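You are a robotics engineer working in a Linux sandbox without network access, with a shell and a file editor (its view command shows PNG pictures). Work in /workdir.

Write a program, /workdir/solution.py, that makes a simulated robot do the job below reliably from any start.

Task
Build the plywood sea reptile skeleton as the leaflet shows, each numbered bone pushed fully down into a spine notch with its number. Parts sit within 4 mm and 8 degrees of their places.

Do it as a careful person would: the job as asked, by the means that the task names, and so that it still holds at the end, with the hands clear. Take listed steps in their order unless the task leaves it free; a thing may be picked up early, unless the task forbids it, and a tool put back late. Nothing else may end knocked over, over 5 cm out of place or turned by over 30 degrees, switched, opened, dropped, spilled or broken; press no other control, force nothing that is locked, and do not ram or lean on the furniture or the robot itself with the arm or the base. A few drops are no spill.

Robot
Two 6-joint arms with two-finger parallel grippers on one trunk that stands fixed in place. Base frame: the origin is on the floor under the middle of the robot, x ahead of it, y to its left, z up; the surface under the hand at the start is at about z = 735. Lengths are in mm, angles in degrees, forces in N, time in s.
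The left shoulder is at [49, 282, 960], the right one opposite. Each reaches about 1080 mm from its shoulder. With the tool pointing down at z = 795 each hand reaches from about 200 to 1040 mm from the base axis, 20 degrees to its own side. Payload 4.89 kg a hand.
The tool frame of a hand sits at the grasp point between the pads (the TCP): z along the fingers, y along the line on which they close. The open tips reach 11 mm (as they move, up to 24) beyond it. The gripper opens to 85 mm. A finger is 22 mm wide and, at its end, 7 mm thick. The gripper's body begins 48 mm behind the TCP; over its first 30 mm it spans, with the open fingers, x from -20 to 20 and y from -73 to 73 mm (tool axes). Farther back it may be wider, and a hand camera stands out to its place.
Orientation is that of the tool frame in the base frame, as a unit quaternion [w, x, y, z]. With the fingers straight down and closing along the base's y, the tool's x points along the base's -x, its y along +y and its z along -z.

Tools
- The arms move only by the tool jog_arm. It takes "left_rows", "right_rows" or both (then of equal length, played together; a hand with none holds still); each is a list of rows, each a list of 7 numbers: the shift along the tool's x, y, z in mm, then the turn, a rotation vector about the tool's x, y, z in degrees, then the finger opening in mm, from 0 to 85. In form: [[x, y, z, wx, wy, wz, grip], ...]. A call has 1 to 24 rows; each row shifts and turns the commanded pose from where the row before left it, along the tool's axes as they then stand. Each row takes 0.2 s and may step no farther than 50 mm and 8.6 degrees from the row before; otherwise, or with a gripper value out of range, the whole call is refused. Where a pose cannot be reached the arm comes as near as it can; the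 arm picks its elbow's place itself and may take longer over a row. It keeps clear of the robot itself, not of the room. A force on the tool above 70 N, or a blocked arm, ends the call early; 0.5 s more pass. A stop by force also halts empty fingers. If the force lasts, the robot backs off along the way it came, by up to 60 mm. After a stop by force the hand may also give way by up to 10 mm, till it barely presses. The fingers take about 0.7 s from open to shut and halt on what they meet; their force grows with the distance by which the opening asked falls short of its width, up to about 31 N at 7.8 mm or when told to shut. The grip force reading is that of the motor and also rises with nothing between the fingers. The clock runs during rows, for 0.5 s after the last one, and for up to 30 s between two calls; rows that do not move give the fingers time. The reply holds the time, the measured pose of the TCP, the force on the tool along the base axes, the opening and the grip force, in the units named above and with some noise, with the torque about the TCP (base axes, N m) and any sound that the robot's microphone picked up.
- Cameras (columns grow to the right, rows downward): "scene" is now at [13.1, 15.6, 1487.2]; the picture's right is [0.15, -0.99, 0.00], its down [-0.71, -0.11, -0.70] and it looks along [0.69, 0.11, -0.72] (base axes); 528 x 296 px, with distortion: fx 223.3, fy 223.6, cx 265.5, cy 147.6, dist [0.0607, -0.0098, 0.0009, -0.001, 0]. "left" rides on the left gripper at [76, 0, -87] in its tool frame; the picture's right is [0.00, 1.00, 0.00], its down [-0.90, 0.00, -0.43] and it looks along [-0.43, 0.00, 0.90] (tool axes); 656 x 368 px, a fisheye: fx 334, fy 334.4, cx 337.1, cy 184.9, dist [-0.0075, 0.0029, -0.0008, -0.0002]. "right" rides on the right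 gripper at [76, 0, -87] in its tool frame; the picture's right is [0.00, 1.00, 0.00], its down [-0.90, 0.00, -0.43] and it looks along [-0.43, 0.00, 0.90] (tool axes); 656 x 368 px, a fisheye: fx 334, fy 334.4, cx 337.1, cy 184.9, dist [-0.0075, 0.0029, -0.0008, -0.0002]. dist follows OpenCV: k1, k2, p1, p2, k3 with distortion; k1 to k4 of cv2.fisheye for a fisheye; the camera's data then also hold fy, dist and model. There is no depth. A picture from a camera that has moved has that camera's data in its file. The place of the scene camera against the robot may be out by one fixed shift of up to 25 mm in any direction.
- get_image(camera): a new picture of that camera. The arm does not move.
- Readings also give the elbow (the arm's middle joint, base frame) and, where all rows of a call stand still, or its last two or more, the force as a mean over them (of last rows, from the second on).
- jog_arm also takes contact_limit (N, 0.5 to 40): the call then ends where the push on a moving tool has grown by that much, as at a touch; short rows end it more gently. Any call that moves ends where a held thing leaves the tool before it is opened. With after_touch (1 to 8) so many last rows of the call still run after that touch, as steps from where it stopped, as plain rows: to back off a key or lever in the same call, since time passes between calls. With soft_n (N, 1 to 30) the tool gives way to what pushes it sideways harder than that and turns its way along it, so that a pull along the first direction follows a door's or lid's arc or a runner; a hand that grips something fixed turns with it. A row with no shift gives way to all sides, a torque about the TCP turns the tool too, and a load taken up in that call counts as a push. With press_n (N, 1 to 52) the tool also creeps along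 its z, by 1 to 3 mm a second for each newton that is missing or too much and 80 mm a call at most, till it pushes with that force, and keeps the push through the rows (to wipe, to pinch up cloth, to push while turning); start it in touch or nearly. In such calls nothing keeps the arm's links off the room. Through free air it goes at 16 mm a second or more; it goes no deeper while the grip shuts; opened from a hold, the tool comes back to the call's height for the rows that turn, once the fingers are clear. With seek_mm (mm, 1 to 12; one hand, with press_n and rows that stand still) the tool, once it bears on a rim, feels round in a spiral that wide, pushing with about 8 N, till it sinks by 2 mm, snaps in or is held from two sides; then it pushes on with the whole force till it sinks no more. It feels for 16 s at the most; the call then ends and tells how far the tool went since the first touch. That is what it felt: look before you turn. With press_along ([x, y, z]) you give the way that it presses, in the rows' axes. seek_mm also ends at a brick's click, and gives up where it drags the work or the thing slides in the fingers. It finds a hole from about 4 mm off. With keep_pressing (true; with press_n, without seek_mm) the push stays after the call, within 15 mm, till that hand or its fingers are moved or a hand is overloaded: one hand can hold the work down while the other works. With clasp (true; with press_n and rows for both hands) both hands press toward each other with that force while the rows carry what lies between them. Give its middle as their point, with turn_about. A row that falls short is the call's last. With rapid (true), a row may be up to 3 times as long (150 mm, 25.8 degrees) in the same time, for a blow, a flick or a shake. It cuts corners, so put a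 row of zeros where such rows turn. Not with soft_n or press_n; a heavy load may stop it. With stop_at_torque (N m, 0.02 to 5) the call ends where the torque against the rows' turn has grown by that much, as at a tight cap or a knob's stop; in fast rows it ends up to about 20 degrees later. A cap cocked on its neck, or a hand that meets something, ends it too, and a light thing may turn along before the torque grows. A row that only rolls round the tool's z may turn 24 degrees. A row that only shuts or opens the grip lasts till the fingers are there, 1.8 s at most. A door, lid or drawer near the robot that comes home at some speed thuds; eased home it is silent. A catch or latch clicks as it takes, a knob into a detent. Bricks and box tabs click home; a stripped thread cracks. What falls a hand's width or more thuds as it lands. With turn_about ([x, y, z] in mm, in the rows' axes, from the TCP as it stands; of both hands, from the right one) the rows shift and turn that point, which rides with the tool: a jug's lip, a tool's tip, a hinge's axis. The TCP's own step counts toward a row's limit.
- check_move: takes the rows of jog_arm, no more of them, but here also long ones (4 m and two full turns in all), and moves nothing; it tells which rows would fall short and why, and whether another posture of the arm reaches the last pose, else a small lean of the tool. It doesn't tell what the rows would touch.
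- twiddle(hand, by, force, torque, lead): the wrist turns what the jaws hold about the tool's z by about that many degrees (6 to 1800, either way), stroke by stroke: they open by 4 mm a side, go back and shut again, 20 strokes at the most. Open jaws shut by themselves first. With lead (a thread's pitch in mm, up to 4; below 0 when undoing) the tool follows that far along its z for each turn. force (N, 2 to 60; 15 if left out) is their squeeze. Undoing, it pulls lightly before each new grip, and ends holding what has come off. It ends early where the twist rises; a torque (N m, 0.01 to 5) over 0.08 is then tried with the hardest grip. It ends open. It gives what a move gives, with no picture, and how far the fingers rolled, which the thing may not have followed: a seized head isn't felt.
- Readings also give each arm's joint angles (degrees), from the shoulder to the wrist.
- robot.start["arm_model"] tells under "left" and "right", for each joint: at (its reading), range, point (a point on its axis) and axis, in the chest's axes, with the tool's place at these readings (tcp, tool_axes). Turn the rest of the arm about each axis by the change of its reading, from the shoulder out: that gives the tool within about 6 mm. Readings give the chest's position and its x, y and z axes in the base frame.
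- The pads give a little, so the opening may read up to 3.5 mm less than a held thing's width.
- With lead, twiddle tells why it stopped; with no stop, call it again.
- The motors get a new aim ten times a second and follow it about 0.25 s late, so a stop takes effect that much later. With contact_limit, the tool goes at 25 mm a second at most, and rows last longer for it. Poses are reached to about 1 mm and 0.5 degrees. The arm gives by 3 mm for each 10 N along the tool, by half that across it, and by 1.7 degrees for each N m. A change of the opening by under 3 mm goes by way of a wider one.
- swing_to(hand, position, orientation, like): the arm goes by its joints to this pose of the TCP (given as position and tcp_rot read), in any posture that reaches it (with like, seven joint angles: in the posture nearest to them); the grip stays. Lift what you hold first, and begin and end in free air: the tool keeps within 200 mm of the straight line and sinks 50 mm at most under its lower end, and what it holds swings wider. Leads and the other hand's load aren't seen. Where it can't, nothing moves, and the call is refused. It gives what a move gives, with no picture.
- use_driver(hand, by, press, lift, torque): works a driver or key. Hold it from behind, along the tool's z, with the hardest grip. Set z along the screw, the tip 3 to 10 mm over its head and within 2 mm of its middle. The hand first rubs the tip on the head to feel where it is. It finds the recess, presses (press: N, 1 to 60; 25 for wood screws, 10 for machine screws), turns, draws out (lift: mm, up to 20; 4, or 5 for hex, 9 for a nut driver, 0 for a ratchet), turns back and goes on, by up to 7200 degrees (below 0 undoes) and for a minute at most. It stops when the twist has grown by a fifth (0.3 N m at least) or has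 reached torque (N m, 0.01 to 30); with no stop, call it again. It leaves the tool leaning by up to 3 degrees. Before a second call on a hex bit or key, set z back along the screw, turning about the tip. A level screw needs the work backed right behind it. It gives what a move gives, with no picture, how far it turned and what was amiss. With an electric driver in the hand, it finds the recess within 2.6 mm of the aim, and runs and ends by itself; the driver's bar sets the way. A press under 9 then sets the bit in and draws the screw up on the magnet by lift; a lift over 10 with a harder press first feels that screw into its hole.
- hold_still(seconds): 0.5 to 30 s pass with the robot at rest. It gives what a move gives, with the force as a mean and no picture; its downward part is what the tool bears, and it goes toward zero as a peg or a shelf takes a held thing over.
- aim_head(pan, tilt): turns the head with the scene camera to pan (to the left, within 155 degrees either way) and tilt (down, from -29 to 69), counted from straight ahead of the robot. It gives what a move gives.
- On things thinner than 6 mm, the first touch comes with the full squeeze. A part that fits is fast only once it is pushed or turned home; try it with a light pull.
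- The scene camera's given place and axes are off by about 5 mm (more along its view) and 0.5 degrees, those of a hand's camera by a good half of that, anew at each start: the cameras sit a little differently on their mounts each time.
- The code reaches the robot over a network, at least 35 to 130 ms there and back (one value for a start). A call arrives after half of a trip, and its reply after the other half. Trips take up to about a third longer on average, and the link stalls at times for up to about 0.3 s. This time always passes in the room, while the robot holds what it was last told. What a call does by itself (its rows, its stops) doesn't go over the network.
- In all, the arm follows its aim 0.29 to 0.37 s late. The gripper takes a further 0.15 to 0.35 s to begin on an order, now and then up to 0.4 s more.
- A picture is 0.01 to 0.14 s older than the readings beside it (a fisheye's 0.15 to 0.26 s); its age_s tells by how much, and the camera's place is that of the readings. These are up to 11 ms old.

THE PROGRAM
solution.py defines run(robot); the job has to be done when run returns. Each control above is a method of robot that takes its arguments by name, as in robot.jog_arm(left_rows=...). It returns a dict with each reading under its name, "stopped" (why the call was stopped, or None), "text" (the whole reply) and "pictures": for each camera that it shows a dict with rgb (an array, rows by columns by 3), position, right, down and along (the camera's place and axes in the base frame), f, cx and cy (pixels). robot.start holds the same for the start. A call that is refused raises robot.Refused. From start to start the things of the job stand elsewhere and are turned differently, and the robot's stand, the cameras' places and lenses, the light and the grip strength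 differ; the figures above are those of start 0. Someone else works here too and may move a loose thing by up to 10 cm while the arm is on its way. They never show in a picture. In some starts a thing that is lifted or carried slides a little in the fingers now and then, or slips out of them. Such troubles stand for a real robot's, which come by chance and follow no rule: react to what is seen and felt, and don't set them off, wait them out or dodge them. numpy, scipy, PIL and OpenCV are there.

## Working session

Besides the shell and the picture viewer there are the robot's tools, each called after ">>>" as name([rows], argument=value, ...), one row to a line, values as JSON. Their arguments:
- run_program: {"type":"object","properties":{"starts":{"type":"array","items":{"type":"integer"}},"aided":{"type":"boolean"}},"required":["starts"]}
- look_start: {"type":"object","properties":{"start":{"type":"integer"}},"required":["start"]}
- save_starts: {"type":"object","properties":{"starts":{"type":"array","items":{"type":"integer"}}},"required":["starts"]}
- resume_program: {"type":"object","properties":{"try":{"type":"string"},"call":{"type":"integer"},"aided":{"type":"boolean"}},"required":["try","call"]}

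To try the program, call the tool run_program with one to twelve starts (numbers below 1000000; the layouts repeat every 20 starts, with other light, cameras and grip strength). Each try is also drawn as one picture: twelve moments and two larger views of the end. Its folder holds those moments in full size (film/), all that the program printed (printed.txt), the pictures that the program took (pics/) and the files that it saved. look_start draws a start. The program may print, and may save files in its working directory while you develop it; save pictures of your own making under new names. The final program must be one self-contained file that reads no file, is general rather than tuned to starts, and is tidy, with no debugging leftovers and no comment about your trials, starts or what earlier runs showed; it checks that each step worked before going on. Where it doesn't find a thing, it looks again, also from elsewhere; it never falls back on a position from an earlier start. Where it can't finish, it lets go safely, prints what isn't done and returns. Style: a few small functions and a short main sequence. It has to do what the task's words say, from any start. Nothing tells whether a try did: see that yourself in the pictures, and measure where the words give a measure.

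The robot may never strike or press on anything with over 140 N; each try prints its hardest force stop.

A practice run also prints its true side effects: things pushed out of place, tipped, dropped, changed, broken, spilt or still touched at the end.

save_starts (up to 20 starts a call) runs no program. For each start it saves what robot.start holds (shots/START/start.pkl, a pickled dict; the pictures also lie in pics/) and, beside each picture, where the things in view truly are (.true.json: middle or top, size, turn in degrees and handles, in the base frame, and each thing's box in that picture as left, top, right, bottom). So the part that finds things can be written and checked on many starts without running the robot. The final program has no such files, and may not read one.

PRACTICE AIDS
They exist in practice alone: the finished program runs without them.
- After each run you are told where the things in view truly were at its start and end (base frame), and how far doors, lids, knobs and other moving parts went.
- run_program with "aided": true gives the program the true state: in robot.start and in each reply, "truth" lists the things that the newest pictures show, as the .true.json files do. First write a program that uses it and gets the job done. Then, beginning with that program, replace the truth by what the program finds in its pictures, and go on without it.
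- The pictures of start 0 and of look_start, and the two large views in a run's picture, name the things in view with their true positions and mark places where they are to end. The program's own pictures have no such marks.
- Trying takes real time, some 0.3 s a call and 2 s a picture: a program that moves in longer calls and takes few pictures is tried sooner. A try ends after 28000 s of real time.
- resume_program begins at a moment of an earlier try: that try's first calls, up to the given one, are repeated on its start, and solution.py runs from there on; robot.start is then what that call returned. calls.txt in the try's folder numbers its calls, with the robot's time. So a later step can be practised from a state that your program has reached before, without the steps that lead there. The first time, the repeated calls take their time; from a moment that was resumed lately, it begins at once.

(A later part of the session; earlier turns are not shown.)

```bash
cd /workdir; ls -la . src dev; wc -l src/*.py; cat py build.sh
```

```text
.:
total 76
drwxr-xr-x  9 agent agent  4096 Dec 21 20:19 .
drwxr-xr-x 22 root  root   4096 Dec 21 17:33 ..
-rwxr-xr-x  1 agent agent   323 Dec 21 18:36 build.sh
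drwxr-xr-x  2 agent agent  4096 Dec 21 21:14 dev
drwxr-xr-x  2 agent agent  4096 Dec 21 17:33 pics
-rwxr-xr-x  1 agent agent    67 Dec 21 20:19 py
drwxr-xr-x 32 agent agent  4096 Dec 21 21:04 runs
drwxr-xr-x 22 agent agent  4096 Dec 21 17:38 shots
-rw-r--r--  1 agent agent 27537 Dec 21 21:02 solution.py
drwxr-xr-x  2 agent agent  4096 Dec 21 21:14 src
drwxr-xr-x  3 agent agent  4096 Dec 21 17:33 start0
drwxr-xr-x  2 agent agent  4096 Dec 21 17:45 v

dev:
total 188
drwxr-xr-x 2 agent agent 4096 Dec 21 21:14 .
drwxr-xr-x 9 agent agent 4096 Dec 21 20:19 ..
-rw-r--r-- 1 agent agent 1858 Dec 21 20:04 ba.py
-rw-r--r-- 1 agent agent 6483 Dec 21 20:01 c_vision_old.py
-rw-r--r-- 1 agent agent 1677 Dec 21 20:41 cal.pkl
-rw-r--r-- 1 agent agent  767 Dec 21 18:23 cal3.pkl
-rw-r--r-- 1 agent agent 2473 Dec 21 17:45 cam.py
-rw-r--r-- 1 agent agent  529 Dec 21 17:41 e1.py
-rw-r--r-- 1 agent agent 1210 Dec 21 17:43 e2.py
-rw-r--r-- 1 agent agent 1588 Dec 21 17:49 e3.py
-rw-r--r-- 1 agent agent 1788 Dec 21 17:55 e4.py
-rw-r--r-- 1 agent agent 2873 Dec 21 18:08 e5.py
-rw-r--r-- 1 agent agent 7045 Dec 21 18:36 e6.py
-rw-r--r-- 1 agent agent 1420 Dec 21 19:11 e7.py
-rw-r--r-- 1 agent agent 8055 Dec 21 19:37 e8.py
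-rw-r--r-- 1 agent agent  877 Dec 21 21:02 e9.py
-rw-r--r-- 1 agent agent 2418 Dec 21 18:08 lib0.py
-rw-r--r-- 1 agent agent 1886 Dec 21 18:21 m0.py
-rw-r--r-- 1 agent agent 1411 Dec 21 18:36 rec.py
-rw-r--r-- 1 agent agent  669 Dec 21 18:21 t1.py
-rw-r--r-- 1 agent agent  616 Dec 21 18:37 t10.py
-rw-r--r-- 1 agent agent  574 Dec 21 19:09 t11.py
-rw-r--r-- 1 agent agent  615 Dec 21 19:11 t12.py
-rw-r--r-- 1 agent agent  524 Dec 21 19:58 t13.py
-rw-r--r-- 1 agent agent  241 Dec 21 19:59 t14.py
-rw-r--r-- 1 agent agent  731 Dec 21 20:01 t15.py
-rw-r--r-- 1 agent agent  253 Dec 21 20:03 t16.py
-rw-r--r-- 1 agent agent 3312 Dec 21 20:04 t17.py
-rw-r--r-- 1 agent agent  724 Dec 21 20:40 t18.py
-rw-r--r-- 1 agent agent  889 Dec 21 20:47 t19.py
-rw-r--r-- 1 agent agent 3169 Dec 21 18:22 t2.py
-rw-r--r-- 1 agent agent  414 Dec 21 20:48 t20.py
-rw-r--r-- 1 agent agent  903 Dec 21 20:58 t21.py
-rw-r--r-- 1 agent agent  235 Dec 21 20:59 t22.py
-rw-r--r-- 1 agent agent  738 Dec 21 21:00 t23.py
-rw-r--r-- 1 agent agent  911 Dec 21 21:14 t24.py
-rw-r--r-- 1 agent agent  854 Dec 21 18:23 t3.py
-rw-r--r-- 1 agent agent  235 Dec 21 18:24 t4.py
-rw-r--r-- 1 agent agent 1859 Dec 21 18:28 t5.py
-rw-r--r-- 1 agent agent  637 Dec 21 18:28 t6.py
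-rw-r--r-- 1 agent agent  683 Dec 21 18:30 t7.py
-rw-r--r-- 1 agent agent  551 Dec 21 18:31 t8.py
-rw-r--r-- 1 agent agent  664 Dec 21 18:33 t9.py
-rw-r--r-- 1 agent agent 3338 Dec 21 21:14 vis.py

src:
total 84
drwxr-xr-x 2 agent agent  4096 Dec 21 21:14 .
drwxr-xr-x 9 agent agent  4096 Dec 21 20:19 ..
-rw-r--r-- 1 agent agent  9560 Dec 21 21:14 a_geom.py
-rw-r--r-- 1 agent agent  9061 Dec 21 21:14 b_kit.py
-rw-r--r-- 1 agent agent 12635 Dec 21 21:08 c_vision.py
-rw-r--r-- 1 agent agent  7285 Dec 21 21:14 d_arm.py
-rw-r--r-- 1 agent agent 10354 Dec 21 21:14 e_cell.py
-rw-r--r-- 1 agent agent 14650 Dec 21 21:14 f_task.py
  239 src/a_geom.py
  161 src/b_kit.py
  227 src/c_vision.py
  130 src/d_arm.py
  188 src/e_cell.py
  312 src/f_task.py
 1257 total
#!/bin/bash
ulimit -d 3200000; exec timeout ${T:-500} python3 "$@"
#!/bin/bash
cd /workdir; if [ "$1" = final ]; then cat src/*.py > solution.py; elif [ -n "$1" ]; then cat src/[a-d]*.py dev/$1.py dev/rec.py > solution.py; else cat src/*.py dev/trace.py dev/rec.py > solution.py; fi
python3 -c "import time;t=time.time();exec(open('solution.py').read());print('ok',round(time.time()-t,1))"
```

```bash
cd /workdir; cat src/a_geom.py src/b_kit.py
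```

```text
from collections import namedtuple
from contextlib import suppress
from functools import cached_property, lru_cache
from itertools import islice, product

import cv2
import numpy as np
from scipy.ndimage import distance_transform_edt
from scipy.spatial import cKDTree
from scipy.spatial.transform import Rotation

EX, EY, EZ = np.eye(3)
inv = np.linalg.inv
norm = np.linalg.norm
FAR = 25.0


# ---------------------------------------------------------------- poses (4 x 4 matrices, mm and degrees)

def shift(x=0.0, y=0.0, z=0.0):
    pose = np.eye(4)
    pose[:3, 3] = x, y, z
    return pose


def turn(axis, degrees=1.0):
    pose = np.eye(4)
    pose[:3, :3] = Rotation.from_rotvec(np.multiply(axis, degrees), degrees=True).as_matrix()
    return pose


def frame(origin, x, y, z):
    pose = shift(*origin)
    pose[:3, :3] = np.column_stack([x, y, z])
    return pose


def frames(origins, x, y):
    """A stack of poses with these origins and x axes, their y axes as near y as can be."""
    poses = np.tile(np.eye(4), (len(origins), 1, 1))
    x, z = unit(x), unit(np.cross(x, y))
    poses[:, :3] = np.stack(np.broadcast_arrays(x, np.cross(z, x), z, origins), -1)
    return poses


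def twist(step, about=np.eye(4)):
    """The motion by six numbers: a shift along and a turn about the axes of a pose."""
    return about @ shift(*step[:3]) @ turn(step[3:]) @ inv(about)


def carry(pose, points):
    """Points moved by a pose, or by each of a stack of poses."""
    points = np.asarray(points, float)
    return points @ np.swapaxes(pose[..., :3, :3], -1, -2) + (pose[..., None, :3, 3] if points.ndim > 1 else pose[..., :3, 3])


def rotvec(pose):
    return Rotation.from_matrix(pose[:3, :3]).as_rotvec(degrees=True)


def lean(poses):
    """How far a tool is tilted from pointing straight down."""
    return np.degrees(np.arccos(np.clip(-poses[..., 2, 2], -1, 1)))


def unit(vectors):
    return vectors / (norm(vectors, axis=-1, keepdims=True) + 1e-12)


def random_search(score, spread):
    """The step, of about this spread, that score(steps, stage) rates highest."""
    random, mean, scatter = np.random.default_rng(0), np.zeros(len(spread)), np.eye(len(spread))
    for stage in range(8):
        trials = random.multivariate_normal(mean, scatter, 1200)
        elite = trials[np.argsort(0.003 * (trials ** 2).sum(1) - score(trials * spread, stage))[:40]]
        mean, scatter = elite[:10].mean(0), 1.5 * np.cov(elite.T) + 1e-3 * np.eye(len(spread))
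    return mean * spread


# ---------------------------------------------------------------- shapes

class Prism:
    """An outline in the x-z plane, drawn out along y to a thickness."""

    def __init__(self, outline, thickness, pose=np.eye(4)):
        self.outline = np.array(outline, float)
        if cv2.contourArea(self.outline.astype(np.float32), oriented=True) < 0:
            self.outline = self.outline[::-1]
        self.half, self.pose, self.back = thickness / 2, pose, inv(pose)
        low, high = self.outline.min(0), self.outline.max(0)
        self.low, self.high = np.insert(low, 1, -self.half), np.insert(high, 1, self.half)
        self.cell, self.corner, self.field = max(0.25, (high - low).max() / 900), low - 12, None

    def flat_distance(self, xz):
        if self.field is None:
            size = np.ceil((self.outline.max(0) + 12 - self.corner) / self.cell).astype(int)
            mask = np.zeros(size[::-1], np.uint8)
            cv2.fillPoly(mask, [np.round((self.outline - self.corner) / self.cell * 16).astype(np.int32)], 1, shift=4)
            spread = [cv2.distanceTransform(m, cv2.DIST_L2, 5) for m in (1 - mask, mask)]
            self.field = (spread[0] - spread[1]).T * self.cell
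        at = (xz - self.corner) / self.cell
        index = np.clip(np.round(at), 0, np.array(self.field.shape) - 1).astype(int)
        return self.field[index[..., 0], index[..., 1]] + np.maximum(np.abs(at - index).max(-1) - 0.5, 0) * self.cell

    def distance(self, points):
        local = carry(self.back, points)
        return np.maximum(self.flat_distance(local[..., ::2]), np.abs(local[..., 1]) - self.half)

    def hides(self, eye, points):
        eye, ray = carry(self.back, eye), carry(self.back, points)
        ray = ray - eye + 1e-9
        a, b = (self.low + 0.1 - eye) / ray, (self.high - 0.1 - eye) / ray
        near = np.maximum(np.minimum(a, b).max(1), 0)
        far = np.minimum(np.maximum(a, b).min(1), 1 - 0.8 / norm(ray, axis=1))
        hit = np.flatnonzero(near < far)
        along = np.linspace(near[hit], far[hit], 12)[..., None]
        hidden = np.zeros(len(points), bool)
        hidden[hit] = (self.flat_distance((eye + along * ray[hit])[..., ::2]) < -0.3).any(0)
        return hidden

    def edges(self, gap):
        """Rows of point, tangent and the normals of the two faces that meet there."""
        rows = []
        ring = np.insert(self.outline, 1, 0, axis=1)
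        for before, a, b in zip(np.roll(ring, 1, 0), ring, np.roll(ring, -1, 0)):
            along, earlier = unit(b - a), unit(a - before)
            for side in (-EY, EY):
                rows += [(p + side * self.half, along, side, np.cross(EY, along)) for p in dots(a, b, gap)]
            if self.half > 3 and along @ earlier < 0.75:
                rows += [(p, EY, np.cross(EY, earlier), np.cross(EY, along))
                         for p in dots(a - EY * self.half, a + EY * self.half, gap)]
        return moved_edges(self.pose, np.array(rows))


def dots(a, b, gap):
    count = max(1, round(norm(b - a) / gap))
    return a + np.outer((np.arange(count) + 0.5) / count, b - a)


def moved_edges(pose, edges):
    edges = edges @ pose[:3, :3].T
    edges[:, 0] += pose[:3, 3]
    return edges


def box(x, y, z):
    return Prism([(x[0], z[0]), (x[1], z[0]), (x[1], z[1]), (x[0], z[1])], abs(y[1] - y[0]), shift(y=np.mean(y)))


def slab(outline, z):
    return Prism(outline, z[1] - z[0], frame((0, 0, np.mean(z)), EX, -EZ, EY))


def tube(radius, start, end):
    around = np.linspace(0, 2 * np.pi, 10, endpoint=False)
    along = np.subtract(end, start, dtype=float)
    middle = frames([np.add(start, end) / 2], np.cross(along, (1, 2, 3)), along)[0]
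    return Prism(radius * np.column_stack([np.cos(around), np.sin(around)]), norm(along), middle)


def mirrored(half):
    return list(half) + [(-x, z) for x, z in half[::-1]]


class Shape:
    """Prisms, and lines printed on them as (closed ring of points, normal)."""

    def __init__(self, prisms, prints=(), gap=1.5):
        self.prisms = prisms
        edges = np.vstack([p.edges(gap) for p in prisms])
        corners = np.vstack([carry(p.pose, np.insert(p.outline, 1, s * p.half, axis=1)) for p in prisms for s in (1, -1)])
        self.low, self.high = corners.min(0), corners.max(0)
        self.middle, self.radius = (self.low + self.high) / 2, norm(self.high - self.low) / 2
        probes = [edges[:, 0] + 0.7 * (edges[:, i] - 0.5 * edges[:, 5 - i]) for i in (2, 3)]
        edges = edges[(self.distance(probes[0]) > 0) & (self.distance(probes[1]) > 0)]
        lines = [(p, unit(b - a), normal, normal) for ring, normal in prints
                 for a, b in zip(ring, np.roll(ring, -1, 0)) for p in dots(a, b, gap)]
        self.edges = np.vstack([edges, np.reshape(lines, (-1, 4, 3))])
        self.points = np.vstack([edges[::2 if gap < 2 else 1, 0], corners])

    def near(self, points, margin):
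        return ((points > self.low - margin) & (points < self.high + margin)).all(-1)

    def distance(self, points):
        """How far these points lie outside the shape, up to FAR."""
        found, near = np.full(points.shape[:-1], FAR), self.near(points, FAR)
        if near.any():
            found[near] = np.minimum(np.min([p.distance(points[near]) for p in self.prisms], axis=0), FAR)
        return found


class Body:
    """A shape at a pose. It moves along with the parent that it sits on."""

    lost = False

    def __init__(self, shape, pose, parent=None):
        self.shape, self.local, self.parent = shape, pose, parent

    @property
    def pose(self):
        return self.parent.pose @ self.local if self.parent else self.local

    @pose.setter
    def pose(self, pose):
        self.local = inv(self.parent.pose) @ pose if self.parent else pose

    @property
    def middle(self):
        return carry(self.pose, self.shape.middle)

    def attach(self, parent):
        self.parent, self.pose = parent, self.pose

    def sits_on(self, other):
        return self is other or bool(self.parent) and self.parent.sits_on(other)

    def distance(self, points):
        return self.shape.distance(carry(inv(self.pose), points))

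    def hides(self, eye, points):
        back = inv(self.pose)
        eye, points = carry(back, eye), carry(back, points)
        return np.any([p.hides(eye, points) for p in self.shape.prisms], axis=0)


def gaps(shape, poses, bodies):
    """For each pose of a shape: its gap to the nearest of the bodies, up to FAR."""
    poses = np.reshape(poses, (-1, 4, 4))
    least = np.full(len(poses), FAR)
    for body in bodies:
        there = inv(body.pose) @ poses
        back = inv(there)
        near = (body.shape.near(carry(there, shape.middle), shape.radius + FAR)
                & shape.near(carry(back, body.shape.middle), body.shape.radius + FAR))
        if near.any():
            least[near] = np.min([least[near], body.shape.distance(carry(there[near], shape.points)).min(1),
                                  shape.distance(carry(back[near], body.shape.points)).min(1)], axis=0)
    return least


# ---------------------------------------------------------------- the kit (x across a part, y through it, z up)

DOWN = frame((0, 0, 0), -EX, EY, -EZ)
ACROSS = turn(EZ, 90)
FLIP = turn(EZ, 180)
PAD_SPOTS = ((0, 9, 1), (6, 5, 2), (-6, 5, 2), (0, 2.8, 2), (9, 2.5, 2.5), (-9, 2.5, 2.5))  # aside, from the tip, cost


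def tip_reach(opening):
    return np.interp(opening, [0, 22, 40, 60, 85], [24, 24, 22.4, 18.8, 10.7])


class Kind:
    """A kind of part: its shape, the tool's poses for a firm grip and the width held so.

    gates are the heights over its seat at which it must line up with an opening as it goes in."""

    def __init__(self, name, shape, firm, span, gates, number=None):
        self.name, self.shape, self.firm, self.span, self.gates, self.number = name, shape, firm, span, gates, number

    def pinches(self):
        """Where two fingers can hold it, by the faces or by facing edges: middle, axis, width and cost."""
        prism = self.shape.prisms[0]
        rim = np.array([edge for edge in prism.edges(6) if edge[2] @ EY > 0.9 and abs(edge[1] @ EY) < 0.1])
        points, normals = rim[:, 0] * (1, 0, 1), rim[:, 3]
        for point, normal in zip(points, normals):
            if prism.distance(point - 4 * normal) < 0:
                yield point - 4 * normal, EY, 2 * prism.half, 0
            ray = point - np.outer(np.arange(5, 68, 0.5), normal)
            end = ray[(prism.distance(ray) > 0).argmax()]
            facing = -normal @ normals[norm(points - end, axis=1).argmin()]
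            if facing > 0.92 and norm(end - point) > 5.2 and normal @ (1, 0, 0.01) > 0:
                yield (point + end) / 2, normal, norm(end - point), 20 * (1 - facing)

    @cached_property
    def grips(self):
        """Arrays of the tool's pose in the part's frame, the width held and the cost. Firm grips cost less than 1."""
        found = [(pose @ flip, self.span, k / 10) for k, pose in enumerate(self.firm) for flip in (np.eye(4), FLIP)]
        rolls = [turn(EY, angle) @ flip for angle in range(0, 360, 15) for flip in (np.eye(4), FLIP)]
        for middle, axis, span, cost in self.pinches() if self.gates else ():
            start = frames([middle], np.cross(axis, EZ if axis is EY else EY), axis)[0]
            cost += norm(middle - self.shape.middle) / 60
            for aside, depth, weak in PAD_SPOTS:
                found += [(pose, span, cost + weak) for pose in start @ rolls @ shift(aside, 0, depth - tip_reach(span))]
        return [np.array(column) for column in zip(*found)]


def plate(outline):
    return Shape([Prism(outline, 4)])


def top_grip(x, z):
    """The tool's pose for holding a part by its faces from above, the finger tips at this point."""
    return shift(x, 0, z + 24) @ DOWN


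def bone(number, name, top, flank):
    """A tab on top, a flank on each side, and between them a slot. The slot ends at z = 0, 28 mm under the top."""
    mouth = flank[-1][1]
    half = [(4, top), (7, top - 3), (7, top - 16), *flank, (3.7, mouth), (2.2, mouth + 2), (2.2, top - 28)]
    return Kind(name, plate(np.subtract(mirrored(half), (0, top - 28))), [ACROSS @ top_grip(0, 14.5)], 14,
                (top - 28 - mouth + 9, 9), number)


def oval(x, y, z, wide, high):
    around = np.linspace(0, 2 * np.pi, 14, endpoint=False)
    return np.column_stack([x + wide * np.cos(around), np.full(14, y), z + high * np.sin(around)]), np.sign(y) * EY


def plinth_shape():
    corners = ((90, 35), (-90, 35), (-90, -35), (90, -35))
    rim = [(x + 20 * np.cos(a), y + 20 * np.sin(a))
           for k, (x, y) in enumerate(corners) for a in np.radians(np.linspace(0, 90, 7) + 90 * k)]
    walls = [wall for x in SOCKETS for s in (1, -1) for wall in (
        box((x + s * 4.25, x + s * 9), (-22.2, 22.2), (13, 25)), box((x - 9, x + 9), (s * 22.2, s * 28), (13, 25)))]
    return Shape([slab(rim, (0, 13))] + walls, gap=2)


def spine_outline():
    outline = [(208, 66), (208, 87), (206, 89), (194, 89), (192, 86.5), (192, 74)]
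    for _, x, floor, slope in NOTCHES:
        fore, aft = floor + 9 + slope, floor + 9 - slope
        outline += [(x + 3.7, fore), (x + 2.2, fore - 2), (x + 2.2, floor), (x - 2.2, floor), (x - 2.2, aft - 2), (x - 3.7, aft)]
    outline += [(-160, 26.6), (-190.4, 17.9), (-194.3, 12.7), (-142.7, 3.2), (-99.3, 0)]
    for x in SOCKETS:
        outline += [(x - 3.7, 0), (x - 2.2, 2), (x - 2.2, 6), (x + 2.2, 6), (x + 2.2, 2), (x + 3.7, 0)]
    return outline + [(85, 0), (203, 60.4)]


def rails(kind):
    """The pairs of rails that a part stands between on the tray."""
    spans = ((-86, -55), (54, 85)) if kind is SPINE else ((kind.shape.low[0] - 1.2, kind.shape.high[0] + 1.2),)
    return Shape([box(span, (s * 2.7, s * 7.25), (0, 10.3)) for span in spans for s in (1, -1)], gap=2.5)


SOCKETS = (-55, 55)
NOTCHES = [  # number, place along the spine, height of the floor, rise of the rim
    (1, 164.3, 56, 1.4), (1, 140.3, 45.4, 1.4), (1, 116.3, 35, 1.6), (2, 90, 27, 0.6), (3, 66, 24.2, 0), (4, 44, 25.2, 0),
    (5, 22, 26.2, 0), (6, 0, 27, 0), (5, -22, 26, 0), (4, -44, 24.9, 0), (3, -66, 23.8, 0.2), (2, -90, 22, 0.4),
    (7, -118, 19.8, 0.3), (7, -144, 18.3, 0.2)]
NECK = bone(1, "neck bone", 43, [(12, 19), (22, 13), (23, 5.7), (16, 0)])
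FLIPPERS = bone(2, "flipper pair", 68, [(20, 47), (36, 38), (60, 31), (78, 16.4), (86, 0), (74, 0), (62, 2.3), (44, 12.4),
                                        (30, 27), (12, 30), (9, 25)])
RIB3 = bone(3, "rib 3", 62, [(10.5, 43.2), (21.7, 33.5), (27.7, 23), (30, 10), (25, 0), (19, 0), (22, 10), (18.6, 23),
                             (11.6, 31.1), (9, 32.6), (9, 19)])
RIB4 = bone(4, "rib 4", 71, [(13.5, 50.8), (26.5, 41), (34.1, 28.2), (37, 13), (32, 0), (26, 0), (29, 13), (24.5, 29.8),
                             (14.6, 39.8), (9, 41.3), (9, 28)])
RIB5 = bone(5, "rib 5", 80, [(18.7, 57.8), (32, 47.5), (40.6, 33.2), (44, 16), (39, 0), (33, 0), (36, 15.6), (30.5, 35.6),
                             (18.2, 47.9), (9, 50.2), (9, 37)])
RIB6 = bone(6, "rib 6", 89, [(22.3, 65.7), (36.9, 54.4), (47.2, 37.9), (51, 18.8), (46, 0), (40, 0), (43, 18.4), (36.6, 41.2),
                             (21.1, 56.5), (9, 58.1), (9, 46)])
TAIL = bone(7, "tail bone", 40, [(14, 12), (14, 0)])
STAND = Kind("stand", plate(mirrored([(2.2, 94), (2.2, 101), (3.7, 103), (11, 103), (11, 45), (20, 22.3), (20, 1.6), (18.5, 0)])),
             [ACROSS @ top_grip(0, 77)], 22, (12,))
SPINE = Kind("spine", plate(spine_outline()), [top_grip(x, z) for x, z in ((11, 14), (-20, 14), (82, 14), (-85, 11))], 4, (15, 6))
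SKULL = Kind("skull", Shape([Prism([(-18, 0), (-21.5, 12), (-15, 25), (7, 26), (22, 17), (41, 12), (42.5, 4.5), (30, 0)], 12)],
                            [oval(x, y, 17.3, 5.5, high) for x, high in ((-6.5, 3), (10, 4.7)) for y in (-6, 6)]),
             [top_grip(0, 9)], 12, (14,))
PLINTH = Kind("plinth", plinth_shape(), [shift(x) @ ACROSS @ top_grip(0, 14.5) for x in SOCKETS], 18, ())

TABLE_LEVEL = 735
FELT = np.array([(-276.7, -427.8, 0), (26.7, -427.8, 0), (26.7, 427.8, 0), (-276.7, 427.8, 0)])
TRAY = Shape([slab([(-284.3, -439), (34.3, -439), (34.3, 439), (-284.3, 439)], (-9.5, 0))], [(FELT, EZ)], gap=4)
TABLE = Shape([slab([(-900, -1100), (500, -1100), (500, 1100), (-900, 1100)], (-60, -9))], gap=100)
LEAFLET = Shape([Prism([(-4, 0), (97, 283), (110, 283), (190, 0)], 428)], gap=10)
PAGE_FOOT = np.array([(0, -210, 0), (36, -210, 100), (36, 210, 100), (0, 210, 0)])
RACK = [  # the tray's holders in the leaflet's order: what stands in each, and where
    (STAND, 0, 300), (STAND, 0, 385), (SPINE, 0, 0), (RIB5, 0, -280), (RIB5, -125, -385), (RIB6, -60, -275), (RIB3, -190, -390),
    (RIB3, -190, 385), (RIB4, -125, -290), (RIB4, -60, -385), (FLIPPERS, -130, 340), (FLIPPERS, -65, 340), (TAIL, -250, -385),
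    (TAIL, -250, 300), (NECK, -250, -300), (NECK, -190, 290), (NECK, -250, 385)]


def seats(kind):
    """The poses that a part may have on the part that bears it."""
    if kind is SKULL:
        return [shift(200, 0, 75)]
    if kind is PLINTH:
        places = [shift(-212) @ ACROSS]
    elif kind is STAND:
        places = [shift(x, 0, 13) @ ACROSS for x in SOCKETS]
    elif kind is SPINE:
        places = [shift(z=101)]
    else:
        places = [shift(x, 0, floor) @ ACROSS for number, x, floor, _ in NOTCHES if number == kind.number]
    return [place @ flip for place in places for flip in (np.eye(4), FLIP)]


class Part(Body):
    """A part of the kit. It is lost while its pose is only a guess, and placed once it was seen on its seat."""

    def __init__(self, kind, pose, parent=None, lost=False):
        super().__init__(kind.shape, pose, parent)
        self.kind, self.lost, self.placed, self.tries = kind, lost, False, 0

    def seated(self):
        """Whether it sits on one of its seats, well within what the job allows."""
        most, turned = {PLINTH: (15, 6), STAND: (2.5, 1.6)}.get(self.kind, (3, 6))
        offs = [inv(seat) @ self.local for seat in seats(self.kind)]
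        return any(norm(off[:3, 3]) < most and norm(rotvec(off)) < turned for off in offs)
```

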